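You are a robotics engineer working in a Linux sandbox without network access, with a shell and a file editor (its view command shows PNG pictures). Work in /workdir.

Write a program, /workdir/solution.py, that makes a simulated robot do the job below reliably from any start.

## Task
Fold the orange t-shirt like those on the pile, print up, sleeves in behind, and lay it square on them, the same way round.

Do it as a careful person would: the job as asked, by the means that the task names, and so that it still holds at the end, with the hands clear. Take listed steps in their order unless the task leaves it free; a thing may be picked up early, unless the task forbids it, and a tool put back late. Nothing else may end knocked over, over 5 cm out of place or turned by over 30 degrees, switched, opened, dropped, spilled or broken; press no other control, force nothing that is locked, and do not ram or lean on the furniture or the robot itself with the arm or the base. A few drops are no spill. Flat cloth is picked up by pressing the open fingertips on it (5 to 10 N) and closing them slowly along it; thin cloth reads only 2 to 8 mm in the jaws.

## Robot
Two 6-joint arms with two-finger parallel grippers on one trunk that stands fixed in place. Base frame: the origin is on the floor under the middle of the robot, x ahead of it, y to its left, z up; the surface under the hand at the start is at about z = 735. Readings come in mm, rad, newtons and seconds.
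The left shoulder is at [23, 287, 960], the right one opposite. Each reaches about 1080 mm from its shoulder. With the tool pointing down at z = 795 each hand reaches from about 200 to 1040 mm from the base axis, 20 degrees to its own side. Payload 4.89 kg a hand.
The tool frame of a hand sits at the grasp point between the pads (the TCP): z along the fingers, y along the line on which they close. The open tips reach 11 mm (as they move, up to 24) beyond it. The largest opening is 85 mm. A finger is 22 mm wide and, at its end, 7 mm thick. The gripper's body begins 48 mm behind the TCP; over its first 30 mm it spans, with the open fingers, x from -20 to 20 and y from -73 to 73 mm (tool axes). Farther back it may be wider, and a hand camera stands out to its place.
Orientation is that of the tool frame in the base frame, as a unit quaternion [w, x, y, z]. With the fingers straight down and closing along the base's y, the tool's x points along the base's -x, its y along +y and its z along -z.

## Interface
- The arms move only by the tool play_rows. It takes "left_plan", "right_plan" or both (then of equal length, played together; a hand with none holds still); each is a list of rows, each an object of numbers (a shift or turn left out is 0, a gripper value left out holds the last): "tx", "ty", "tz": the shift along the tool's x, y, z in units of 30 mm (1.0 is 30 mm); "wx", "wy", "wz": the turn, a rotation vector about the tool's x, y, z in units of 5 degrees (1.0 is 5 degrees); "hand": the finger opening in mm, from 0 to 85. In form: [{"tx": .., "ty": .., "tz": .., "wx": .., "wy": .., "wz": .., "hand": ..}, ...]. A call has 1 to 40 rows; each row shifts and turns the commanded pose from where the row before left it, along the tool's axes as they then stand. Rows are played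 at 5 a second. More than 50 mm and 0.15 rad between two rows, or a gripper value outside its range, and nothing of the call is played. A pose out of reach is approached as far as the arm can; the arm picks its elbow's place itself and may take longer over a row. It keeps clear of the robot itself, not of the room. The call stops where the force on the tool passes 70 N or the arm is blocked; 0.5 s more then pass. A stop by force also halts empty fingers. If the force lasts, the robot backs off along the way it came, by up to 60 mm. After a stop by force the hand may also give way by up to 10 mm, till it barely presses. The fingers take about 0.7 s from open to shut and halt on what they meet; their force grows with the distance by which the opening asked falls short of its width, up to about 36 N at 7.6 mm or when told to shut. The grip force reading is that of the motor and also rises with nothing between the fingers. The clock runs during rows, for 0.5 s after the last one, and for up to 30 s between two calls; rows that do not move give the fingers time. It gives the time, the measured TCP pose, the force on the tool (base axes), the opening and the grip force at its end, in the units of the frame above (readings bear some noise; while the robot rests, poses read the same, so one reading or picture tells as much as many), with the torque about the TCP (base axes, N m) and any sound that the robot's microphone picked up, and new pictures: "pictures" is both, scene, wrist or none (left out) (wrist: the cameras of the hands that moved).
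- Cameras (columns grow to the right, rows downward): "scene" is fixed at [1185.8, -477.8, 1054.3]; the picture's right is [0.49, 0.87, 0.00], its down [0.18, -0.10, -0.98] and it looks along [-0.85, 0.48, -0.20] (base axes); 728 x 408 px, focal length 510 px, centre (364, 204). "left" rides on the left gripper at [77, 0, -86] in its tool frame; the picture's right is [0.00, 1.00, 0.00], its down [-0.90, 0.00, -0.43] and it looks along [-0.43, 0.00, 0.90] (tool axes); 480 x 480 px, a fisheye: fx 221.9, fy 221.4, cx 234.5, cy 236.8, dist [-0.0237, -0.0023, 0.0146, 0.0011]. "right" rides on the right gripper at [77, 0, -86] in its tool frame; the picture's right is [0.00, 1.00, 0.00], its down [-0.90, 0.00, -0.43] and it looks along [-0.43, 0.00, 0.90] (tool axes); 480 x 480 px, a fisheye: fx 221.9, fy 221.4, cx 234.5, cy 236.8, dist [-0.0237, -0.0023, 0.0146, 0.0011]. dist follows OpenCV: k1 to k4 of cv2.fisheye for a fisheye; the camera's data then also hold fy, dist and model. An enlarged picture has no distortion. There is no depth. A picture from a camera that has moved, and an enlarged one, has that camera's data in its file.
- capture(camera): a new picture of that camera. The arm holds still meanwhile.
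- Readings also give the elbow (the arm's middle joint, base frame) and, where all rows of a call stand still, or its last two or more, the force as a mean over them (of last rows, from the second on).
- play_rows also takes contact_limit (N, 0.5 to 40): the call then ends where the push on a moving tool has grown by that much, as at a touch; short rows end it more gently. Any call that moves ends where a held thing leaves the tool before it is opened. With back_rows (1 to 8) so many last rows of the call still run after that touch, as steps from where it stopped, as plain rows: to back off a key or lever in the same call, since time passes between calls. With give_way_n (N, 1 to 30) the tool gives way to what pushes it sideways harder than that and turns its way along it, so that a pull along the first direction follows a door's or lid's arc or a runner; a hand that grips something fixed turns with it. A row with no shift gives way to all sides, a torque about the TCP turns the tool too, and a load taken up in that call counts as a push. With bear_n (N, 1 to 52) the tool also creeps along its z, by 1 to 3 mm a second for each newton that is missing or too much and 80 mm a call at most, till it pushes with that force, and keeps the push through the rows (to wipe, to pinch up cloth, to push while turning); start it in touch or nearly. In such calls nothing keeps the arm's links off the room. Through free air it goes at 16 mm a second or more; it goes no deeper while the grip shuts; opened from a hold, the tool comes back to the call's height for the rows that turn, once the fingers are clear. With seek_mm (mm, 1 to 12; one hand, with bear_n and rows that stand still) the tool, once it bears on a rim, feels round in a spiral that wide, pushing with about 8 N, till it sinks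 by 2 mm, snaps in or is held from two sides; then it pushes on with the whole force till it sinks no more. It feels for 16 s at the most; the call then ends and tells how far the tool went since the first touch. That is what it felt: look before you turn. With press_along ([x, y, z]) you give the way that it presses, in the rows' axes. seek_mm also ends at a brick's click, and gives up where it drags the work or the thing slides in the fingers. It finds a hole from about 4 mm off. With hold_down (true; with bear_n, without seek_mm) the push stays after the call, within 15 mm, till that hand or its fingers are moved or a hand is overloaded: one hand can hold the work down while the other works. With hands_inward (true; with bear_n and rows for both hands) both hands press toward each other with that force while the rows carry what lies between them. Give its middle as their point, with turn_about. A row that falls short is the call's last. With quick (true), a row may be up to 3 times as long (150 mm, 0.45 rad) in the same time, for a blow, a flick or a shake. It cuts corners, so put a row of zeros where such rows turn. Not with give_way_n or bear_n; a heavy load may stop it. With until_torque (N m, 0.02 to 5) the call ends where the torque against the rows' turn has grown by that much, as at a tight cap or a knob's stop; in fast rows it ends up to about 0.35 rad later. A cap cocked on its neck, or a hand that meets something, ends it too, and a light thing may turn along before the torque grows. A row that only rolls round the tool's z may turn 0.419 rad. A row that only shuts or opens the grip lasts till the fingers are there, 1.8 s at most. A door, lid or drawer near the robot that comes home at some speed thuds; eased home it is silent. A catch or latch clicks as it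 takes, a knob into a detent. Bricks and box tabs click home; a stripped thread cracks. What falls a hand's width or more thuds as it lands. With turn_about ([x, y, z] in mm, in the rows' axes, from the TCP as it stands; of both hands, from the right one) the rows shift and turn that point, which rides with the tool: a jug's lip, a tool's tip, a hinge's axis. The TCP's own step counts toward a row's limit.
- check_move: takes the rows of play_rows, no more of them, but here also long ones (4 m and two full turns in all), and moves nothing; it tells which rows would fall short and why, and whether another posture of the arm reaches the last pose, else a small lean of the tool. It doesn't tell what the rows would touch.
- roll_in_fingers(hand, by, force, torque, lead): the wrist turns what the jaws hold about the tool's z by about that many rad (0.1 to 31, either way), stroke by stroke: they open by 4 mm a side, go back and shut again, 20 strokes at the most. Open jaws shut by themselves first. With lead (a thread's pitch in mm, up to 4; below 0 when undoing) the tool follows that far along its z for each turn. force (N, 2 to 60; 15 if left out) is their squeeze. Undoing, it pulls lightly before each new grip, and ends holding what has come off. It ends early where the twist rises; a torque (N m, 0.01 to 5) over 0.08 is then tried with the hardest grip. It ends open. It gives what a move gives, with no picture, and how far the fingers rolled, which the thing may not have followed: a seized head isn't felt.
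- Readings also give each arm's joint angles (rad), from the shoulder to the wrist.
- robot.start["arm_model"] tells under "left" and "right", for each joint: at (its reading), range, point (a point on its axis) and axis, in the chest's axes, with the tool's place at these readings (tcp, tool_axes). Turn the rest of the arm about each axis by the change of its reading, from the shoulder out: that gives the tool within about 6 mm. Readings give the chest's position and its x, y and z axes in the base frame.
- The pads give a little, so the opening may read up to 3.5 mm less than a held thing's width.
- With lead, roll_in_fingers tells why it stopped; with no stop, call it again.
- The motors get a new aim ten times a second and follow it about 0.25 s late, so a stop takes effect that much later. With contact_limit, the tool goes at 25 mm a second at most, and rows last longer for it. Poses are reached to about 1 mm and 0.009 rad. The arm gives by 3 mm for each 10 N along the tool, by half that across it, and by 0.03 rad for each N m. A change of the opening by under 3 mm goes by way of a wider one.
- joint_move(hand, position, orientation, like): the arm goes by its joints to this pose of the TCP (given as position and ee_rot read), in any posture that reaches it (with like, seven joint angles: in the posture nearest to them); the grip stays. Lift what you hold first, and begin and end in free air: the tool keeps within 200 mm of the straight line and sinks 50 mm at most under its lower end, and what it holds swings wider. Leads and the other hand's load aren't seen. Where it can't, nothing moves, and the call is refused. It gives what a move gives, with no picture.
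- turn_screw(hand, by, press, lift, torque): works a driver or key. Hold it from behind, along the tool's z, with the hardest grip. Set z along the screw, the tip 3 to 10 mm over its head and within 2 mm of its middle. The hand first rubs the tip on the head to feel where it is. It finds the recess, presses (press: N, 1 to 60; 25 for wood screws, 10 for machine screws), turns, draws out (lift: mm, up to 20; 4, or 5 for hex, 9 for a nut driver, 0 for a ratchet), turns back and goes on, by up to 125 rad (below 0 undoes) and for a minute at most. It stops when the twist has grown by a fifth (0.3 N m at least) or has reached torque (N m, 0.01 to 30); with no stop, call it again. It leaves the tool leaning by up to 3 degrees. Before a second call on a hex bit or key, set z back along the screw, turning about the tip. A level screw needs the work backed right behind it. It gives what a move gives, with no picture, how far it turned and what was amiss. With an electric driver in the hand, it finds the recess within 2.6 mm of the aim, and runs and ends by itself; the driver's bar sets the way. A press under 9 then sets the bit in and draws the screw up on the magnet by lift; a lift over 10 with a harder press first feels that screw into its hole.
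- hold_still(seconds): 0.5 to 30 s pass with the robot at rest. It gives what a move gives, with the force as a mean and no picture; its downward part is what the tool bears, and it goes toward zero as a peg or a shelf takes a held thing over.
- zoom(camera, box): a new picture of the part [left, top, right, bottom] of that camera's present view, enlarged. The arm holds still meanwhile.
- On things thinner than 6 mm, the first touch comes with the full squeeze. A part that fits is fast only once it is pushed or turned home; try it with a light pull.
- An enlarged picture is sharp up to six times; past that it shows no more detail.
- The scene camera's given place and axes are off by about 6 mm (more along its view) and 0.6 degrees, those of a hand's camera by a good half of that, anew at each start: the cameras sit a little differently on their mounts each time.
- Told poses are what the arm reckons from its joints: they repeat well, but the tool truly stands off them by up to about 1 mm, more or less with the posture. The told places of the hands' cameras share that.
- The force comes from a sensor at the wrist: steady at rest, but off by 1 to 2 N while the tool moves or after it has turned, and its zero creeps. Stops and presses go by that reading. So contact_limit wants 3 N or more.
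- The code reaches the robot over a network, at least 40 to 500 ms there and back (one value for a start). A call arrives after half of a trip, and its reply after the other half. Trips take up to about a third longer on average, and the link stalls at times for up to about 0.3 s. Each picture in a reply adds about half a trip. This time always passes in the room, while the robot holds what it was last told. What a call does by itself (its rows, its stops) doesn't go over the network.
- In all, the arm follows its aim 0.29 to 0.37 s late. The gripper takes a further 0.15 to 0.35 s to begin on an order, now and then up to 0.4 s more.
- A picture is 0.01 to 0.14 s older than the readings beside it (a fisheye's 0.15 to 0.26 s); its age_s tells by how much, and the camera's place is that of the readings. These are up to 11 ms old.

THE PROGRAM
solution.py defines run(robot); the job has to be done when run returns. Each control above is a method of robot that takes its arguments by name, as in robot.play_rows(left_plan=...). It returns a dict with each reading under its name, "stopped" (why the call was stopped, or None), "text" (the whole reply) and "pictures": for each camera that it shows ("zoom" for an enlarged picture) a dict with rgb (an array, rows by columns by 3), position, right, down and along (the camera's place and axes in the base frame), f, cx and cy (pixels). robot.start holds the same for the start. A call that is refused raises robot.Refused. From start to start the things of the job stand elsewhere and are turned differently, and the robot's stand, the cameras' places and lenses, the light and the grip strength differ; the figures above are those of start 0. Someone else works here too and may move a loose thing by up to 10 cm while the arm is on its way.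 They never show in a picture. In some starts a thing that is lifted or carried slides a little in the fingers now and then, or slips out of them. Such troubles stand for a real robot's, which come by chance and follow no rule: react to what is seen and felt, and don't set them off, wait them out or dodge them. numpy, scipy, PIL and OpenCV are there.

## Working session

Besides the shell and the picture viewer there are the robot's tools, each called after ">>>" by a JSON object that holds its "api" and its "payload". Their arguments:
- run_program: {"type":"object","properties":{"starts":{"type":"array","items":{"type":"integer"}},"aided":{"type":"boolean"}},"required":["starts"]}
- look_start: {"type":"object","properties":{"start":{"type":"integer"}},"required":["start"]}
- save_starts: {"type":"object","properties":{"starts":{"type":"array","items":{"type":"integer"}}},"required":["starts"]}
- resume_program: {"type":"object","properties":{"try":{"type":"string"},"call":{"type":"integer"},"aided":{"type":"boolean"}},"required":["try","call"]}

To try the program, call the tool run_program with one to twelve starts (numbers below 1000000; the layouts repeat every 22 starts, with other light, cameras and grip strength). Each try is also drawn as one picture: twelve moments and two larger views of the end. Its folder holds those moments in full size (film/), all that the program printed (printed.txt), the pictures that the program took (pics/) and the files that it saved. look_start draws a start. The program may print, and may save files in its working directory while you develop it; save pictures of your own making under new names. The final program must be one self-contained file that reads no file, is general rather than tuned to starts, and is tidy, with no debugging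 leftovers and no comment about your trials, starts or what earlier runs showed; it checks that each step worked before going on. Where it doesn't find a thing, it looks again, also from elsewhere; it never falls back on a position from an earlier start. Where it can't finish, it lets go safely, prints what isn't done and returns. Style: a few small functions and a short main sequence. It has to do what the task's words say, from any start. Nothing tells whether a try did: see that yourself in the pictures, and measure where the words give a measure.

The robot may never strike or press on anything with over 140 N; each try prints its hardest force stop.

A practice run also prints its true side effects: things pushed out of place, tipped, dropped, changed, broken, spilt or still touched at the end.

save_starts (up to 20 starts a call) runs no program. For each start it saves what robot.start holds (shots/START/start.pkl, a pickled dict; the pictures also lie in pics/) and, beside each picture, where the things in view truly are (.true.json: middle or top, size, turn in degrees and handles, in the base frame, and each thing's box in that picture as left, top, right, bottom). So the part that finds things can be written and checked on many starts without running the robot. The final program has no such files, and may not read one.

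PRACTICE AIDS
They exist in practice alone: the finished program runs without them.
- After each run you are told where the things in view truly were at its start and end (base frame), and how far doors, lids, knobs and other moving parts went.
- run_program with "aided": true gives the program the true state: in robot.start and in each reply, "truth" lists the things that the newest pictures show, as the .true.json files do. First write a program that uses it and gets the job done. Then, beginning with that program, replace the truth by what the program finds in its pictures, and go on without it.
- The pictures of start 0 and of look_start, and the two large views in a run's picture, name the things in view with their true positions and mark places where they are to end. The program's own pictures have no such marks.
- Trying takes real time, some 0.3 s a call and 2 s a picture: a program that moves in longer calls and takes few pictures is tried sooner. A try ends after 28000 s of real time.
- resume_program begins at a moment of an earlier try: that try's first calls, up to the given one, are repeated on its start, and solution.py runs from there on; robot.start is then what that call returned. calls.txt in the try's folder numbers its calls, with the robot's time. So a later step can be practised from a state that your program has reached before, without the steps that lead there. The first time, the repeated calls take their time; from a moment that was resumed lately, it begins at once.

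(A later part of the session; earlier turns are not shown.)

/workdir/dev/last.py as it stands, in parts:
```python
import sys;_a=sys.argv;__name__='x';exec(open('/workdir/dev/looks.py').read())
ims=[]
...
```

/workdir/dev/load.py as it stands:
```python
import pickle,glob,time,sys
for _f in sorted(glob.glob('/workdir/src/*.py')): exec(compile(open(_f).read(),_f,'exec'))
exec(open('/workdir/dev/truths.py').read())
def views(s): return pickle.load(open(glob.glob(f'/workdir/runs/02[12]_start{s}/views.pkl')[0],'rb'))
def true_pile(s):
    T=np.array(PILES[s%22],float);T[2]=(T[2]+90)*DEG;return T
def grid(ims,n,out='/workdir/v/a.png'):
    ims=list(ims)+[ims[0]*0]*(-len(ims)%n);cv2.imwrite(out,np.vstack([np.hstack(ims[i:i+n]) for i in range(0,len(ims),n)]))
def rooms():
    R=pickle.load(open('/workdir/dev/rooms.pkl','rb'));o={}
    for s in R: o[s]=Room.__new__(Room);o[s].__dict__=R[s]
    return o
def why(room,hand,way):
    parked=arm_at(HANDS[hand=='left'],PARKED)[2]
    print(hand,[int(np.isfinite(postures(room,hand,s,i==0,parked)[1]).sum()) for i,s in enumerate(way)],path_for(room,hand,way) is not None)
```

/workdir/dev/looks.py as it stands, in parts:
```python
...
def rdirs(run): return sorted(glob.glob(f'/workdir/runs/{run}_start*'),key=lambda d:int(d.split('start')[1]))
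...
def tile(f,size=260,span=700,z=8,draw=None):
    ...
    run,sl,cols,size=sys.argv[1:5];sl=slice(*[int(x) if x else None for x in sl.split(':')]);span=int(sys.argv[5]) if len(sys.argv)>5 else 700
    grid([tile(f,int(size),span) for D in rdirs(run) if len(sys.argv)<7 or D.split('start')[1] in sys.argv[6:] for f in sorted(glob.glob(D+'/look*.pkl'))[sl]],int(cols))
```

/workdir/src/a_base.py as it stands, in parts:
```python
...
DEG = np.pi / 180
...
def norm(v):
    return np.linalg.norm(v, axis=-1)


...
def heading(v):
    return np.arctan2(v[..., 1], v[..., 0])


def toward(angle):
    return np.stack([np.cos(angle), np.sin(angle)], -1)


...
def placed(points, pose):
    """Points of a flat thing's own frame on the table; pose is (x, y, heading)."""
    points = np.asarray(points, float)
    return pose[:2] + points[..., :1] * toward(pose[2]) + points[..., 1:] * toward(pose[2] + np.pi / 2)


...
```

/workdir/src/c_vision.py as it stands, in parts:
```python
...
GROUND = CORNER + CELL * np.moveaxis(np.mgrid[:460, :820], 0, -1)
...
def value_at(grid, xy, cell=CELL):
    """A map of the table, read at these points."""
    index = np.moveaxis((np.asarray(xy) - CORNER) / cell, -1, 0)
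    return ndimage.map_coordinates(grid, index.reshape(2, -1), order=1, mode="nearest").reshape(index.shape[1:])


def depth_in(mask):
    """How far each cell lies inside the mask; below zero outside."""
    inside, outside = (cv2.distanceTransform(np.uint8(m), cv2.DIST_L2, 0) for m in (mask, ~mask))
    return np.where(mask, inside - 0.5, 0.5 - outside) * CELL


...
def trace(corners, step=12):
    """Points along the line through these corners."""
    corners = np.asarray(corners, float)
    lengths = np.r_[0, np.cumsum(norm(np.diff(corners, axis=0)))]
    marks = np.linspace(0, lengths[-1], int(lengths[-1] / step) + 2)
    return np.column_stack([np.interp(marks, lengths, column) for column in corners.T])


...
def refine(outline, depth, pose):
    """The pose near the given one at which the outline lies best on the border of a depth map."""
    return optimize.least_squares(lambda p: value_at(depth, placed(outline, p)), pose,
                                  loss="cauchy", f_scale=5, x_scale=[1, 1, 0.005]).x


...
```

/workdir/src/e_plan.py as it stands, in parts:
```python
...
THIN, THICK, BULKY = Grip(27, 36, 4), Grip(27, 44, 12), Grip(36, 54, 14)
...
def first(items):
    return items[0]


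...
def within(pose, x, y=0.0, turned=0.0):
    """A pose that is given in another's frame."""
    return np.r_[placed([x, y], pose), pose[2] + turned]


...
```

View /workdir/v/a.png

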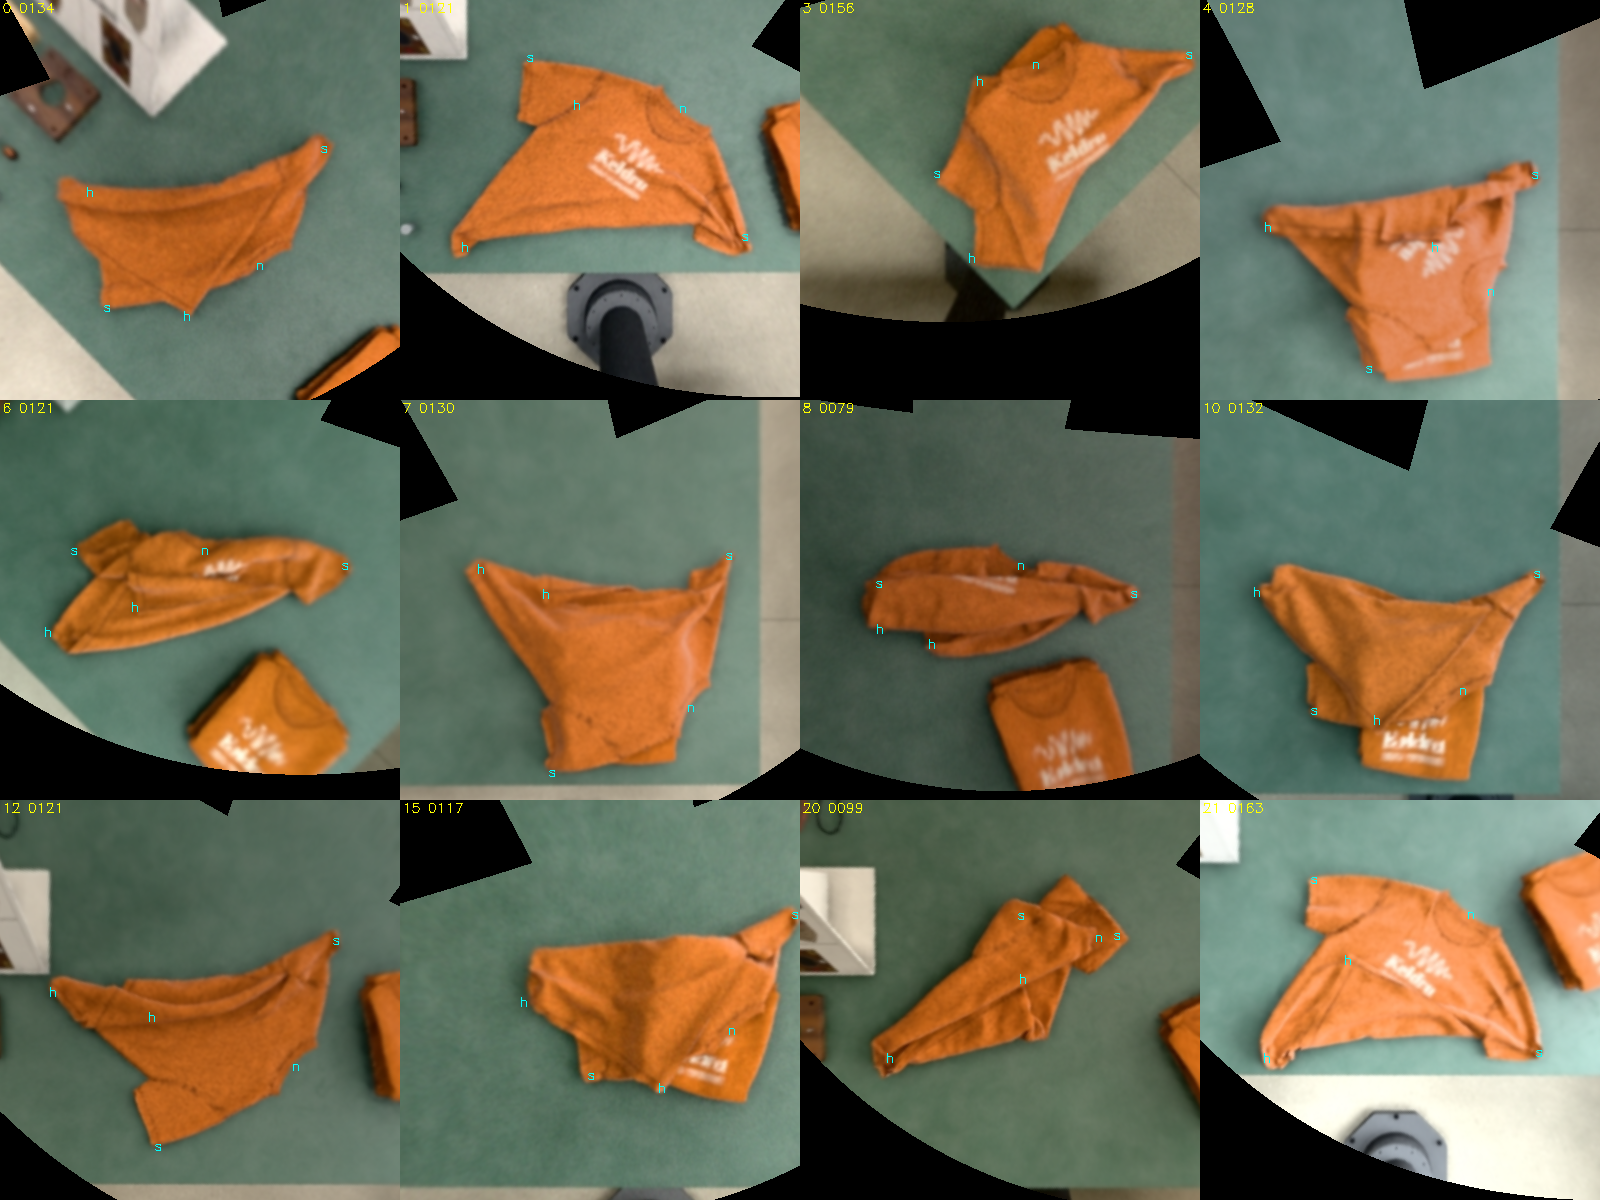

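```bash
cd /workdir && for r in 009 010 011 012 013; do echo == $r; sed -n '/^def run/,$p' runs/${r}_start42/solution.py | cut -c1-260; done; ls runs/013_start42 runs/013_start42/pics | tr '\n' ' '
```

```text
== 009
def run(robot):
    b=Bot(robot)
    b.move(**{h:[(b.pose(h)[0]+[90,0,120],None),([640,85+SIDE[h]*130,1150],frame([0,0,-1],[-1,0,0]))] for h in HANDS},pictures='both',speed=240,turn=42);b.log('over')
    b.zoom_at('left',[580,70,735],130);b.zoom_at('right',[580,70,735],130)
== 010
def run(robot):
    b=Bot(robot)
    b.move(**{h:(b.pose(h)[0]+[90,0,120],None) for h in HANDS},speed=240)
    G={'left':((746,35),grip_frame(66)),'right':((543,-180),grip_frame(-153))}
    pinch(b,G)
    b.move(**{h:tcp(p,60,R) for h,(p,R) in G.items()},pictures='both');b.log('lifted')
    W=np.hypot(203,215)/2
    def at(x,z,roll=0): return {h:tcp((x,20+SIDE[h]*W),z,grip_frame(SIDE[h]*95,0,roll*SIDE[h])) for h in HANDS}
    def go(*w,**k): b.move(**{h:[x[h] for x in w] for h in HANDS},**k)
    go(at(600,530),at(380,530),pictures='both');b.log('hang')
    go(at(380,460),at(820,35),at(850,12),pictures='both');b.log('laid')
    b.hand(HANDS,40,pictures='wrist');go(at(865,60),{h:eye(h,(600,20+SIDE[h]*130)) for h in HANDS},pictures='both',speed=240,turn=42);b.log('over');snap(b,'flat')
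== 011
def run(robot):
    b=Bot(robot)
    b.move(**{h:(b.pose(h)[0]+[90,0,120],None) for h in HANDS},speed=240)
    G={'left':((733,-3),grip_frame(66)),'right':((580,-166),grip_frame(-153))}
    pinch(b,G)
    if min(b.last[h+'_width'] for h in HANDS)<.8: return
    b.move(**{h:tcp(p,60,R) for h,(p,R) in G.items()},pictures='both');b.log('lifted')
    W=np.hypot(153,163)/2
    def at(x,z,roll=0): return {h:tcp((x,20+SIDE[h]*W),z,grip_frame(SIDE[h]*95,0,roll*SIDE[h])) for h in HANDS}
    def go(*w,**k): b.move(**{h:[x[h] for x in w] for h in HANDS},**k)
    go(at(600,530),at(380,530),pictures='both');b.log('hang')
    go(at(380,460),at(820,35),at(850,12),pictures='both');b.log('laid')
    b.hand(HANDS,40,pictures='wrist');go(at(865,60),{h:eye(h,(600,20+SIDE[h]*130)) for h in HANDS},pictures='both',speed=240,turn=42);b.log('over');snap(b,'flat')
== 012
def run(robot):
    b=Bot(robot)
    b.move(**{h:(b.pose(h)[0]+[90,0,120],None) for h in HANDS},speed=240)
    G={'left':((783,117),grip_frame(100)),'right':((480,-181),grip_frame(-168))}
    pinch(b,G)
    if min(b.last[h+'_width'] for h in HANDS)<.3: return
    b.move(**{h:tcp(p,60,R) for h,(p,R) in G.items()});b.log('lifted')
    W=425/2
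    def at(x,z,roll=0): return {h:tcp((x,20+SIDE[h]*W),z,grip_frame(SIDE[h]*90,25,roll*SIDE[h])) for h in HANDS}
    def go(*w,**k): b.move(**{h:[x[h] for x in w] for h in HANDS},**k)
    go(at(600,480),at(380,480),pictures='scene');b.log('hang')
    go(at(380,420),at(780,35),at(810,14),pictures='both');b.log('laid')
    b.hand(HANDS,40,pictures='wrist');go(at(825,60));go({h:([560,20+SIDE[h]*130,1150],grip_frame(180,-10)) for h in HANDS},pictures='both',speed=240,turn=42,grip=85);b.log('over');snap(b,'flat')
== 013
def run(robot):
    b=Bot(robot)
    b.move(**{h:(b.pose(h)[0]+[90,0,120],None) for h in HANDS},speed=240)
    G=epinch(b,{'left':((790,117),dirv(10),grip_frame(100)),'right':((480,-190),dirv(-78),grip_frame(-168))})
    if min(b.last[h+'_width'] for h in HANDS)<.3: return
    b.move(**{h:tcp(p,60,R) for h,(p,R) in G.items()});b.log('lifted')
    W=np.linalg.norm(G['left'][0]-G['right'][0])/2
    def at(x,z,roll=0): return {h:tcp((x,20+SIDE[h]*W),z,grip_frame(SIDE[h]*90,25,roll*SIDE[h])) for h in HANDS}
    def go(*w,**k): b.move(**{h:[x[h] for x in w] for h in HANDS},**k)
    go(at(600,480),at(380,480),pictures='scene');b.log('hang')
    go(at(380,420),at(780,35),at(810,14),pictures='both');b.log('laid')
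    b.hand(HANDS,40,pictures='wrist');go(at(825,60));over(b,'flat',720)
runs/013_start42: calls.txt film film.png log.txt o_flat_left.png o_flat_right.png pics printed.txt solution.py  runs/013_start42/pics: 033_left.json 033_left.png 033_right.json 033_right.png 035_left.json 035_left.png 035_right.json 035_right.png 040_left.json 040_left.png 040_right.json 040_right.png 043_scene.json 043_scene.png 044_left.json 044_left.png 044_right.json 044_right.png 044_scene.json 044_scene.png 045_left.json 045_left.png 045_right.json 045_right.png 049_left.json 049_left.png 049_right.json 049_right.png 049_scene.json 049_scene.png 
```

```bash
cd /workdir && rm src/h_fold.py && cat > src/g_shirt.py <<'E'
# ---------------------------------------------------------------- the shirt

# Left halves of outlines, from the neck round to the middle of the lower edge; x points to the collar.
FLAT = np.array([[228, 0], [230, 35], [238, 57], [230, 70], [198, 170], [130, 285], [46, 230], [70, 178],
                 [-238, 165], [-238, 0]], float)
STRIP = np.array([*FLAT[:4], [219, 102], [-238, 90], [-238, 0]])
PACK = np.array([*STRIP[:5], [0, 96], [0, 0]]) - [119, 0]
DIAGONAL = 570.0


def outline(left_half, right_half):
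    return trace(np.concatenate([left_half, right_half[::-1] * [1, -1]]))


class Shirt(namedtuple("Shirt", "pose depth printed", defaults=(None, False))):
    """The shirt's pose, a map of how deep each spot lies in it, and whether its print shows; or a pose to come."""

    def points(self):
        return GROUND[self.depth > 0]

    def hold(self, x, y, normal, grip=THIN):
        """The hold on the edge that runs near a point of the shirt, with the outward normal in degrees."""
        spot, steps = within(self.pose, x, y, normal * DEG), np.arange(-60, 46)
        if self.depth is None:
            return within(spot, -grip.bite)
        inside = value_at(self.depth, spot[:2] + np.outer(steps, toward(spot[2]))) > 0
        return within(spot, steps[inside].max(initial=-60) - grip.bite)

    def ends(self, origin):
        """Holds at the outermost points, the farthest from origin first."""
        points, holds = self.points(), []
        hull = cv2.convexHull(np.float32(points))[:, 0]
        for point in hull[np.argsort(-norm(hull - origin))]:
            hold = within(np.r_[point, heading(point - points[norm(points - point) < 60].mean(0))], -THIN.bite)
            if all(norm(hold[:2] - other[:2]) > 45 for other in holds):
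                holds.append(hold)
        return holds

    def fitted(self, line, pose):
        """The shirt with the pose at which this outline fits it, and how far off the worst tenth of the outline is."""
        pose = refine(line, self.depth, pose)
        return self._replace(pose=pose), np.percentile(abs(value_at(self.depth, placed(line, pose))), 90)


def top_edge(span):
    """The shirt's upper edge and the start of its cuffs, with the sleeves drooping so that their tips are span apart."""
    droop = np.arccos(np.clip((span / 2 - FLAT[3, 1]) / norm(FLAT[5] - FLAT[3]), 0, 1)) - 0.435
    sleeve = np.array([FLAT[4], FLAT[5], 0.6 * FLAT[5] + 0.4 * FLAT[6]]) - FLAT[3]
    return np.concatenate([FLAT[:4], placed(sleeve, np.r_[FLAT[3], droop])])


def find_sleeves(shirt):
    """The shirt with the pose at which its upper edge fits best, that edge's left half, and the misfit."""
    hull = cv2.approxPolyDP(cv2.convexHull(np.float32(shirt.points())), 4, True)[:, 0]
    best = shirt, None, np.inf
    for left, right in permutations(hull, 2):
        if 470 < norm(left - right) < 600:
            edge = top_edge(norm(left - right))
            line = outline(edge[::-1], edge[::-1])
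            pose = within(np.r_[(left + right) / 2, heading(left - right) - np.pi / 2], -edge[5, 0])
            pose = refine(line, shirt.depth, pose)
            depths = value_at(shirt.depth, placed(line, pose))
            misfit = abs(np.clip(depths, -50, 20)).mean()
            if misfit < best[2] and value_at(shirt.depth, placed([[100, 0]], pose)) > 0:
                best = shirt._replace(pose=pose), edge, misfit
    return best


E
cat > /tmp/a.py <<'E'
import sys;__name__='x';exec(open('/workdir/dev/looks.py').read())
def draw(im,px,d):
    s,e,m=find_sleeves(Shirt(None,depth_in(d['cloth'])))
    if e is not None:
        for p in placed(outline(e[::-1],e[::-1]),s.pose): cv2.circle(im,px(p),1,(255,255,255))
    cv2.putText(im,f'{m:.1f}',(2,32),0,.6,(255,255,255),2)
grid([tile(f,260,720,8,draw) for D in rdirs('024') for f in sorted(glob.glob(D+'/look*.pkl'))[-2:]],6)
E
python3 /tmp/a.py
```

```text
(no output)
```

View /workdir/v/a.png

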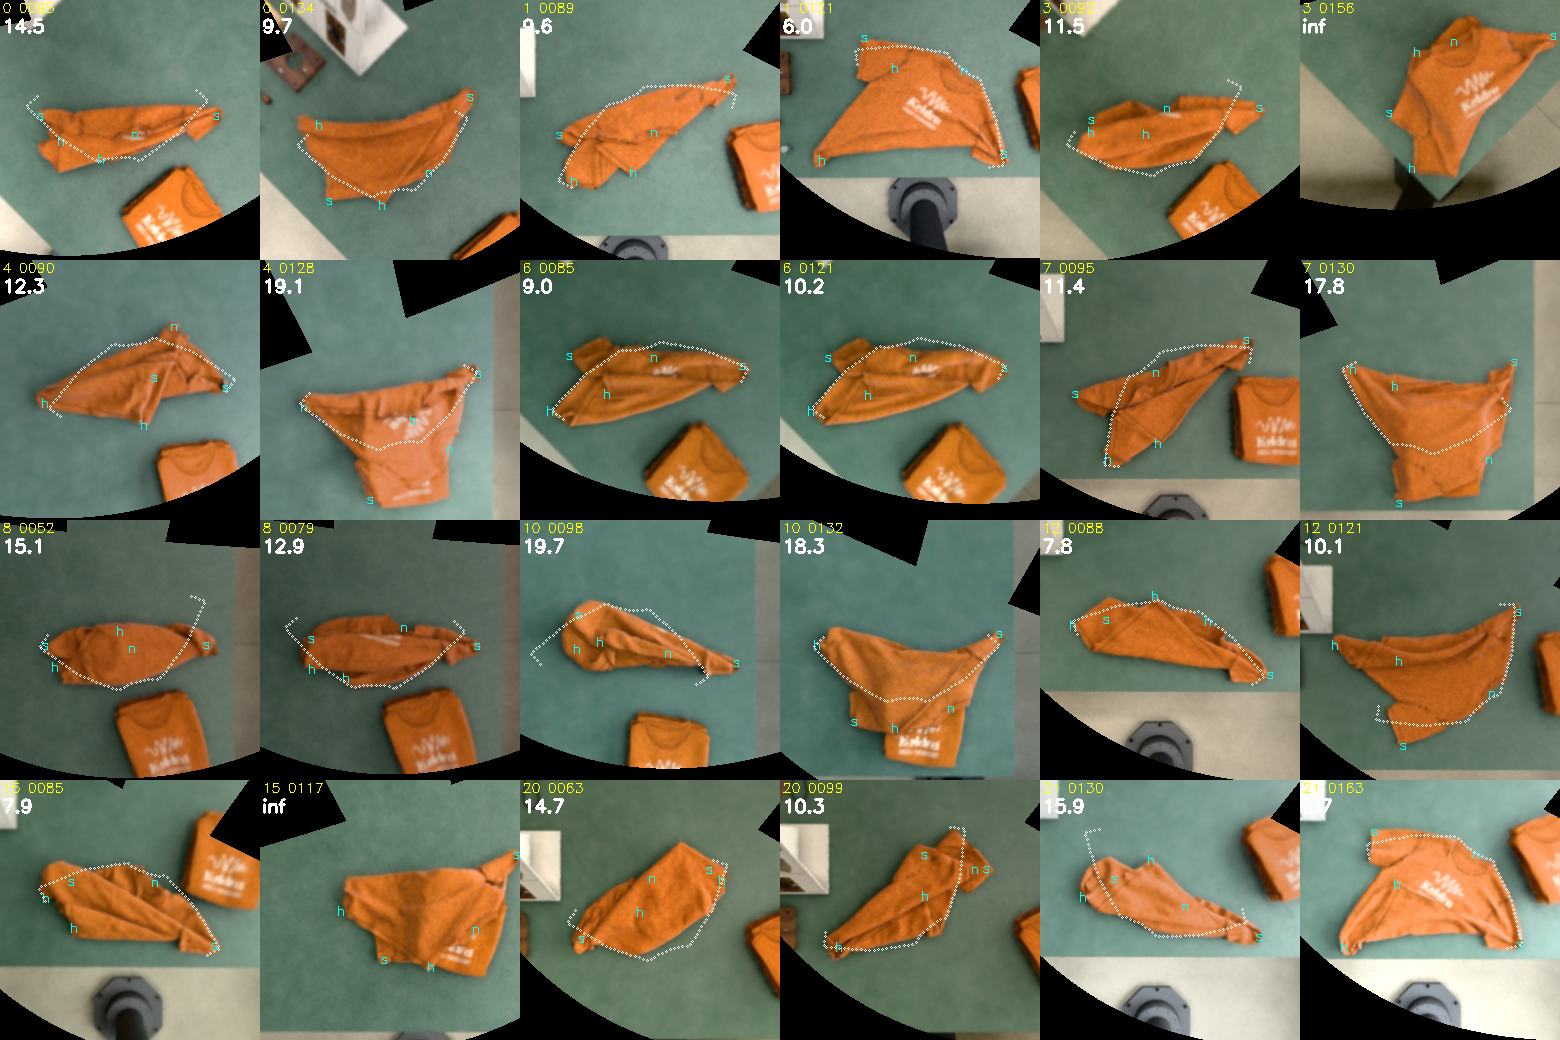

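```bash
cd /workdir; ls src dev; wc -l src/*.py; cat src/a_base.py src/b_arms.py
```

```text
dev:
debug.py
e.py
e008.py
flip.py
g_old.py
ids.py
kin.py
last.py
lib0.py
load.py
looks.py
maps.py
mk.sh
mkids.py
mont.py
orth.py
q20.py
quick.py
rooms.pkl
s1.py
s2.py
s3.py
sub.py
truths.py
vis.py
x.py

src:
a_base.py
b_arms.py
c_vision.py
d_room.py
e_plan.py
f_act.py
g_shirt.py
  152 src/a_base.py
   92 src/b_arms.py
   88 src/c_vision.py
   67 src/d_room.py
  166 src/e_plan.py
  137 src/f_act.py
   68 src/g_shirt.py
  770 total
"""Fold the crumpled t-shirt like those on the pile and lay it square on them.

Lengths are in mm and angles in rad, in the base frame.
"""
from collections import namedtuple
from itertools import islice, permutations, product

import cv2
import numpy as np
from scipy import ndimage, optimize
from scipy.spatial.transform import Rotation

TABLE = 735.0
UP = np.array([0.0, 0.0, 1.0])
DEG = np.pi / 180


class Setback(Exception):
    """A step did not work out; the shirt has to be looked at anew."""


# ---------------------------------------------------------------- geometry

def norm(v):
    return np.linalg.norm(v, axis=-1)


def unit(v):
    return v / (norm(v)[..., None] + 1e-9)


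def dot(a, b):
    return (a * b).sum(-1)


def wrap(angle):
    return (angle + np.pi) % (2 * np.pi) - np.pi


def heading(v):
    return np.arctan2(v[..., 1], v[..., 0])


def toward(angle):
    return np.stack([np.cos(angle), np.sin(angle)], -1)


def at(xy, z):
    """Points of the plane, put at the height z."""
    xy = np.asarray(xy, float)
    return np.stack(np.broadcast_arrays(xy[..., 0], xy[..., 1], z), -1)


def turn(vector):
    vector = np.asarray(vector, float)
    return Rotation.from_rotvec(vector.reshape(-1, 3)).as_matrix().reshape(vector.shape + (3,))


def placed(points, pose):
    """Points of a flat thing's own frame on the table; pose is (x, y, heading)."""
    points = np.asarray(points, float)
    return pose[:2] + points[..., :1] * toward(pose[2]) + points[..., 1:] * toward(pose[2] + np.pi / 2)


def relative(points, pose):
    return (points - pose[:2]) @ np.column_stack([toward(pose[2]), toward(pose[2] + np.pi / 2)])


# ---------------------------------------------------------------- arm model

HANDS = ("left", "right")
MIRROR = {"left": np.array([1.0, -1.0, 1.0]), "right": np.ones(3)}
SHOULDER = np.array([60.0, -420.0, 960.0])
UPPER_ARM, FOREARM, WRIST_SIDE, WRIST_OUT, TOOL = 425.0, 392.0, 134.0, 100.0, 242.0
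FINGERTIP = 24.0
JOINT_LOW = np.array([-1.5, -1.2, 0.27, -0.9, 0.45, -2.9])
JOINT_HIGH = np.array([1.7, 1.9, 2.62, 4.6, 2.7, 2.9])
CAMERA = np.array([77.0, 0.0, -86.0])
PARKED = np.array([-0.7, -0.25, 1.6, 1.35, np.pi / 2, 0.0])
HAND_BALLS = np.array([[0, 0, -285], [0, 0, -242], [0, 0, -190], [0, 0, -140], [0, 0, -95],
                       [0, 36, -50], [0, -36, -50], [84, 0, -98]])
BALL_RADII = np.array([65, 65, 70, 58, 58, 58, 48, 48, 48, 52, 52, 52, 45, 52, 45, 48, 48, 32, 32, 28])


def joints_for(hand, tcp, axes):
    """Joint angles that put the tool at these poses; the elbow comes out straight where it can't."""
    z, x = axes[..., 2] * MIRROR[hand], axes[..., 0] * MIRROR[hand]
    wrist = tcp * MIRROR[hand] - TOOL * z - SHOULDER
    q0 = heading(wrist) - np.arcsin(np.minimum(1, WRIST_SIDE / norm(wrist[..., :2])))
    ahead, side = at(toward(q0), 0), at(toward(q0 + np.pi / 2), 0)
    link = unit(np.cross(z, side))
    wrist = wrist - WRIST_OUT * link
    out, high = dot(wrist, ahead), wrist[..., 2]
    q2 = np.arccos(np.clip((out**2 + high**2 - UPPER_ARM**2 - FOREARM**2) / (2 * UPPER_ARM * FOREARM), -1, 1))
    q1 = np.arctan2(out, high) - np.arctan2(FOREARM * np.sin(q2), UPPER_ARM + FOREARM * np.cos(q2))
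    q3 = wrap(q1 + q2 + np.arctan2(link[..., 2], dot(link, ahead)) - 1.8) + 1.8
    q4 = np.arccos(np.clip(dot(z, side), -1, 1))
    q5 = np.arctan2(dot(np.cross(x, link), z), -dot(link, x))
    return np.stack([q0, q1, q2, q3, q4, q5], -1)


def in_range(q):
    return ((q > JOINT_LOW) & (q < JOINT_HIGH)).all(-1)


def homeward(hand, xy):
    return (SHOULDER * MIRROR[hand])[:2] - xy


def arm_at(hand, q):
    """For joint angles q: the TCP, the tool's axes, and the middles of balls that cover the arm."""
    q0, q1, q2, q3, q4, q5 = np.moveaxis(q, -1, 0)[..., None]
    ahead = at(toward(q0[..., 0]), 0)
    side = np.cross(UP, ahead)
    elbow = SHOULDER + UPPER_ARM * (np.sin(q1) * ahead + np.cos(q1) * UP)
    fore = FOREARM * (np.sin(q1 + q2) * ahead + np.cos(q1 + q2) * UP)
    link = np.cos(q3 - q1 - q2) * ahead + np.sin(q3 - q1 - q2) * UP
    z = np.cos(q4) * side + np.sin(q4) * np.cross(side, link)
    x = -np.cos(q5) * link - np.sin(q5) * np.cross(z, link)
    wrist = elbow + fore + WRIST_SIDE * side
    arm = [elbow + 40 * side, elbow + 150 * side, *np.linspace(SHOULDER, elbow, 5)[:4] + 138 * side,
           *np.linspace(elbow, elbow + fore, 5)[1:], wrist - 30 * link, wrist + 30 * link]
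    tcp, x, z = (v * MIRROR[hand] for v in (wrist + WRIST_OUT * link + TOOL * z, x, z))
    axes = np.stack([x, np.cross(z, x), z], -1)
    on_hand = tcp[..., None, :] + HAND_BALLS @ np.swapaxes(axes, -1, -2)
    return tcp, axes, np.concatenate([np.stack(arm, -2) * MIRROR[hand], on_hand], -2)


def raised(hand, q, height):
    """The joint angles at which the hand, lifted as straight up as can be, is so high over the table."""
    tcp, axes, balls = arm_at(hand, q)
    rise = max(0, TABLE + height - min(tcp[2], balls[-len(HAND_BALLS):, 2].min() - 50))
    options = joints_for(hand, tcp + at(np.outer(np.arange(0, 250, 10), unit(homeward(hand, tcp[:2]))), rise), axes)
    return np.clip(options[(options[:, 2] > JOINT_LOW[2]).argmax()], JOINT_LOW, JOINT_HIGH)


def route(hand, start, goal, height):
    """Joint angles, a row apart, that take a hand up to the height, over and down."""
    corners = [start, raised(hand, start, height), raised(hand, goal, height), goal]
    angles = [start]
    for leg in zip(corners, corners[1:]):
        tcps, axes, _ = arm_at(hand, np.linspace(*leg, 11))
        rows = max(norm(np.diff(tcps, axis=0)).max() / 4.5, norm(np.diff(axes, axis=0)).max() / 0.0115)
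        angles += list(np.linspace(*leg, int(rows + 0.99) + 1)[1:])
    return np.array(angles)


def gap_between(balls, others):
    gaps = norm(balls[..., :, None, :] - others[..., None, :, :]) - BALL_RADII - BALL_RADII[:, None]
    return gaps.min((-1, -2))


# ---------------------------------------------------------------- moving

def rows_along(start, tcps, axes, counts):
    """Rows that lead from the pose start through the given poses, so many for each."""
    rows = []
    here, facing = start
    for goal, goal_axes, count in zip(tcps, axes, counts):
        spin = Rotation.from_matrix(facing.T @ goal_axes).as_rotvec() / count
        for _ in range(count):
            step = np.r_[facing.T @ (goal - here) / count / 30, spin / (5 * DEG)]
            rows.append(dict(zip(("tx", "ty", "tz", "wx", "wy", "wz"), step.tolist())))
            facing = facing @ turn(spin)
        here = goal
    return rows


class Arms:
    """The robot's two arms, their newest readings and the room in which they move."""

    def __init__(self, robot):
        self.robot = robot
        self.state = robot.start
        self.room = None

    def pose(self, hand):
        axes = Rotation.from_quat(np.roll(self.state[hand + "_ee_rot"], -1)).as_matrix()
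        return np.array(self.state[hand + "_position"]), axes

    def joints(self, hand):
        return np.delete(self.state[hand + "_joint angles"], 2)

    def push(self, hand):
        return self.state[hand + "_ft_force"][2]

    def holds(self, hand):
        return 0.3 < self.state[hand + "_width"] < 25

    def picture(self, hand):
        return self.robot.capture(camera=hand)["pictures"][hand]

    def play(self, rows, **options):
        """Play rows for one hand or both; tell whether they ran to their end."""
        for first in range(0, max(map(len, rows.values())), 40):
            plans = {hand + "_plan": plan[first:first + 40] for hand, plan in rows.items()}
            self.state = self.robot.play_rows(**plans, **options)
            if self.state["stopped"] or "out of reach" in self.state["text"]:
                return False
        return True

    def move(self, paths, speed=240, opening=None, **options):
        """Lead each hand through its (TCPs, axes), in step with the other."""
        counts = 1
        for hand, (tcps, axes) in paths.items():
            here, facing = self.pose(hand)
            spins = Rotation.from_matrix(np.swapaxes([facing, *axes[:-1]], 1, 2) @ axes).magnitude()
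            shifts = norm(np.diff([here, *tcps], axis=0))
            counts = np.maximum(counts, np.ceil(np.maximum(shifts * 5 / speed, spins / 0.147)).astype(int))
        rows = {hand: rows_along(self.pose(hand), *path, counts) for hand, path in paths.items()}
        if opening is not None:
            for plan in rows.values():
                plan[0]["hand"] = opening
        return self.play(rows, **options)

    def shift(self, shifts, **options):
        """Move each hand by its vector without turning it."""
        return self.move({hand: ([self.pose(hand)[0] + by], [self.pose(hand)[1]]) for hand, by in shifts.items()},
                         **options)

    def travel(self, goals):
        """Take the empty hands to these joint angles, clear of each other; an arm without a goal is parked."""
        def risk(gaps):
            return (np.clip(5 - gaps / 10, 0, None)**4).sum()

        routes, options = [], []
        for hand in HANDS:
            poses = [arm_at(hand, route(hand, self.joints(hand), goals.get(hand, PARKED), height))
                     for height in ((120, 220, 330) if self.room else (330,))]
            routes.append([(risk(self.room.clearance(pose[2])) if self.room else 0, *pose) for pose in poses])
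        for pair, lead in product(product(*routes), (0, 4, -4, 10, -10, 20, -20, 40, -40)):
            waits = max(lead, 0), max(-lead, 0)
            rows = np.arange(max(wait + len(one[1]) for wait, one in zip(waits, pair)))
            left, right = ([part[np.clip(rows - wait, 0, len(part) - 1)] for part in one[1:]]
                           for wait, one in zip(waits, pair))
            options.append((len(rows) + sum(map(first, pair)) + risk(gap_between(left[2], right[2])),
                            {"left": left[:2], "right": right[:2]}))
        if not self.move(min(options, key=first)[1]):
            raise Setback("an arm was stopped on its way")

    def set_fingers(self, hands, opening):
        return self.play({hand: [{"hand": opening}] for hand in hands})
```

```bash
cd /workdir; cat src/c_vision.py src/d_room.py
```

```text
# ---------------------------------------------------------------- seeing

CELL = 2.5
CORNER = np.array([150.0, -850.0])
GROUND = CORNER + CELL * np.moveaxis(np.mgrid[:460, :820], 0, -1)


def colours_at(picture, points):
    """The colours that a hand camera shows at a grid of points; black where it can't see."""
    x, y, z = ((points - picture["position"]) @ np.array(picture[axis]) for axis in ("right", "down", "along"))
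    radius = np.hypot(x, y) + 1e-9
    angle = np.arctan2(radius, z)
    bent = angle * np.polyval([*picture["dist"][::-1], 1], angle**2) / radius
    u, v = picture["f"] * bent * x, picture["fy"] * bent * y
    seen = (angle < 1.05) & ((v < 22) | ((abs(u) < 50) & (v < 110)))
    colours = cv2.remap(cv2.GaussianBlur(picture["rgb"], (0, 0), 0.7), np.float32(u + picture["cx"]),
                        np.float32(v + picture["cy"]), cv2.INTER_LINEAR)
    return np.moveaxis(np.float32(colours) * seen[..., None], -1, 0)


def is_orange(colours):
    r, g, b = colours + 3
    return (r > 25) & (g < 0.76 * r) & (b < 0.64 * r) & (g - b < 0.56 * (r - b)) & (g - b > 0.1 * (r - b))


def is_table(colours):
    r, g, b = colours
    return (g > 20) & (g > 1.1 * r + 2) & (g > b)


def value_at(grid, xy, cell=CELL):
    """A map of the table, read at these points."""
    index = np.moveaxis((np.asarray(xy) - CORNER) / cell, -1, 0)
    return ndimage.map_coordinates(grid, index.reshape(2, -1), order=1, mode="nearest").reshape(index.shape[1:])


def depth_in(mask):
    """How far each cell lies inside the mask; below zero outside."""
    inside, outside = (cv2.distanceTransform(np.uint8(m), cv2.DIST_L2, 0) for m in (mask, ~mask))
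    return np.where(mask, inside - 0.5, 0.5 - outside) * CELL


def largest(mask):
    labels, count = ndimage.label(mask)
    return labels == 1 + np.bincount(labels.ravel())[1:].argmax() if count else mask


def trace(corners, step=12):
    """Points along the line through these corners."""
    corners = np.asarray(corners, float)
    lengths = np.r_[0, np.cumsum(norm(np.diff(corners, axis=0)))]
    marks = np.linspace(0, lengths[-1], int(lengths[-1] / step) + 2)
    return np.column_stack([np.interp(marks, lengths, column) for column in corners.T])


def rectangle(size):
    return trace(np.array([[1, 1], [1, -1], [-1, -1], [-1, 1], [1, 1]]) * size / 2)


def refine(outline, depth, pose):
    """The pose near the given one at which the outline lies best on the border of a depth map."""
    return optimize.least_squares(lambda p: value_at(depth, placed(outline, p)), pose,
                                  loss="cauchy", f_scale=5, x_scale=[1, 1, 0.005]).x


def locate(outline, depth):
    """The best pose for an outline whose origin lies in the cloth, and its mean misfit."""
    def misfit(points):
        return np.minimum(abs(value_at(depth, points)), 20).mean(-1)

    spots = GROUND[::4, ::4][depth[::4, ::4] >= min(30, depth[::4, ::4].max())]
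    angles = np.arange(0, 360, 6) * DEG
    scores = np.array([misfit(spots[:, None] + placed(outline, np.r_[0, 0, angle])) for angle in angles])
    poses = [refine(outline, depth, np.r_[spots[scores[i].argmin()], angles[i]]) for i in scores.min(1).argsort()[:6]]
    best = min(poses, key=lambda pose: misfit(placed(outline, pose)))
    return best, misfit(placed(outline, best))


def cloth_in(picture, height):
    """Maps of the cloth and of the print on it, for cloth that lies so high over the table."""
    colours = colours_at(picture, at(GROUND, TABLE + height))
    orange = is_orange(colours)
    cloth = ndimage.binary_opening(ndimage.binary_fill_holes(orange) & ~is_table(colours), iterations=2)
    whiteness = (colours[2] + 3) / (colours[0] + 3)
    plain = np.median(whiteness[orange]) if orange.any() else 0
    return cloth, ndimage.binary_erosion(cloth, iterations=5) & (whiteness > plain + 0.4 * (1 - plain))


# ---------------------------------------------------------------- the table and what stands on it

FOLDED = np.array([226.0, 200.0])
PILE_HEIGHT = 41.0
VOXEL = 10.0


def find_pile(cloth, ink):
    """The pose of the pile, heading for its collars, and how badly its outline fits."""
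    depth = depth_in(cloth)
    pose, _ = locate(rectangle(FOLDED), depth)
    marks = relative(GROUND[ink], pose)
    marks = marks[norm(marks) < 100]
    if len(marks) < 100:
        return pose, np.inf
    pose[2] += np.round(heading(-marks.mean(0)) / (np.pi / 2)) * np.pi / 2
    pose = refine(rectangle(FOLDED), depth, pose)
    return pose, np.median(abs(value_at(depth, placed(rectangle(FOLDED), pose))))


class Room:
    """Where the table is free, and how far everything is from the other things on it."""

    def __init__(self, pictures):
        views = [colours_at(picture, at(GROUND, TABLE)) for picture in pictures]
        seen = sum(view.any(0) for view in views)
        bare = sum(map(is_table, views)) >= np.clip(seen / 2, 1, 2)
        bare = largest(ndimage.binary_opening(bare, iterations=2))
        hull = cv2.convexHull(np.int32(np.argwhere(bare)[:, ::-1]))
        self.table = depth_in(cv2.fillConvexPoly(np.zeros(bare.shape, np.uint8), hull, 1) > 0)
        orange = ndimage.binary_fill_holes(sum(map(is_orange, views)) > seen / 2)
        labels, count = ndimage.label(depth_in(orange) > 30)
        areas = np.bincount(labels.ravel()) * CELL**2
        self.cloth = depth_in((labels > 0) & (areas[labels] > 9000)) > -30
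        things = ndimage.binary_opening(~bare & (self.table > 25) & (depth_in(self.cloth) < -45))
        self.free = np.minimum(self.table, -depth_in(things))
        self.heights = self.heights_of(depth_in(things)[::4, ::4] > -15, pictures)
        self.space = self.space_over(self.heights)
        self.pile = self.off_pile = self.open = None

    @staticmethod
    def heights_of(things, pictures):
        """A thing ends where the table shows behind it."""
        levels = np.arange(40, 330, VOXEL)
        points = at(GROUND[::4, ::4][things][:, None], TABLE + levels)
        empty = np.any([is_table(colours_at(picture, points)) for picture in pictures], 0)
        heights = np.zeros(things.shape)
        heights[things] = np.where(empty, levels, levels[-1]).min(1)
        return ndimage.maximum_filter(heights, 3) * things

    @staticmethod
    def space_over(heights):
        return ndimage.distance_transform_edt(np.arange(0, 560, VOXEL) > heights[..., None]) * VOXEL

    def set_pile(self, pose):
        self.pile = pose
        self.off_pile = (abs(relative(GROUND, pose)) - FOLDED / 2 - 12).max(-1)
        self.open = np.minimum(self.free, self.off_pile)
        self.space = self.space_over(np.maximum(self.heights, PILE_HEIGHT * (self.off_pile[::4, ::4] < 0)))

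    def clearance(self, balls):
        """How far an arm stays from the table and the things on it."""
        index = np.rint((balls - [*CORNER, TABLE]) / VOXEL).astype(int)
        index = np.clip(index, 0, np.array(self.space.shape) - 1)
        return (self.space[tuple(np.moveaxis(index, -1, 0))] - BALL_RADII).min(-1)
```

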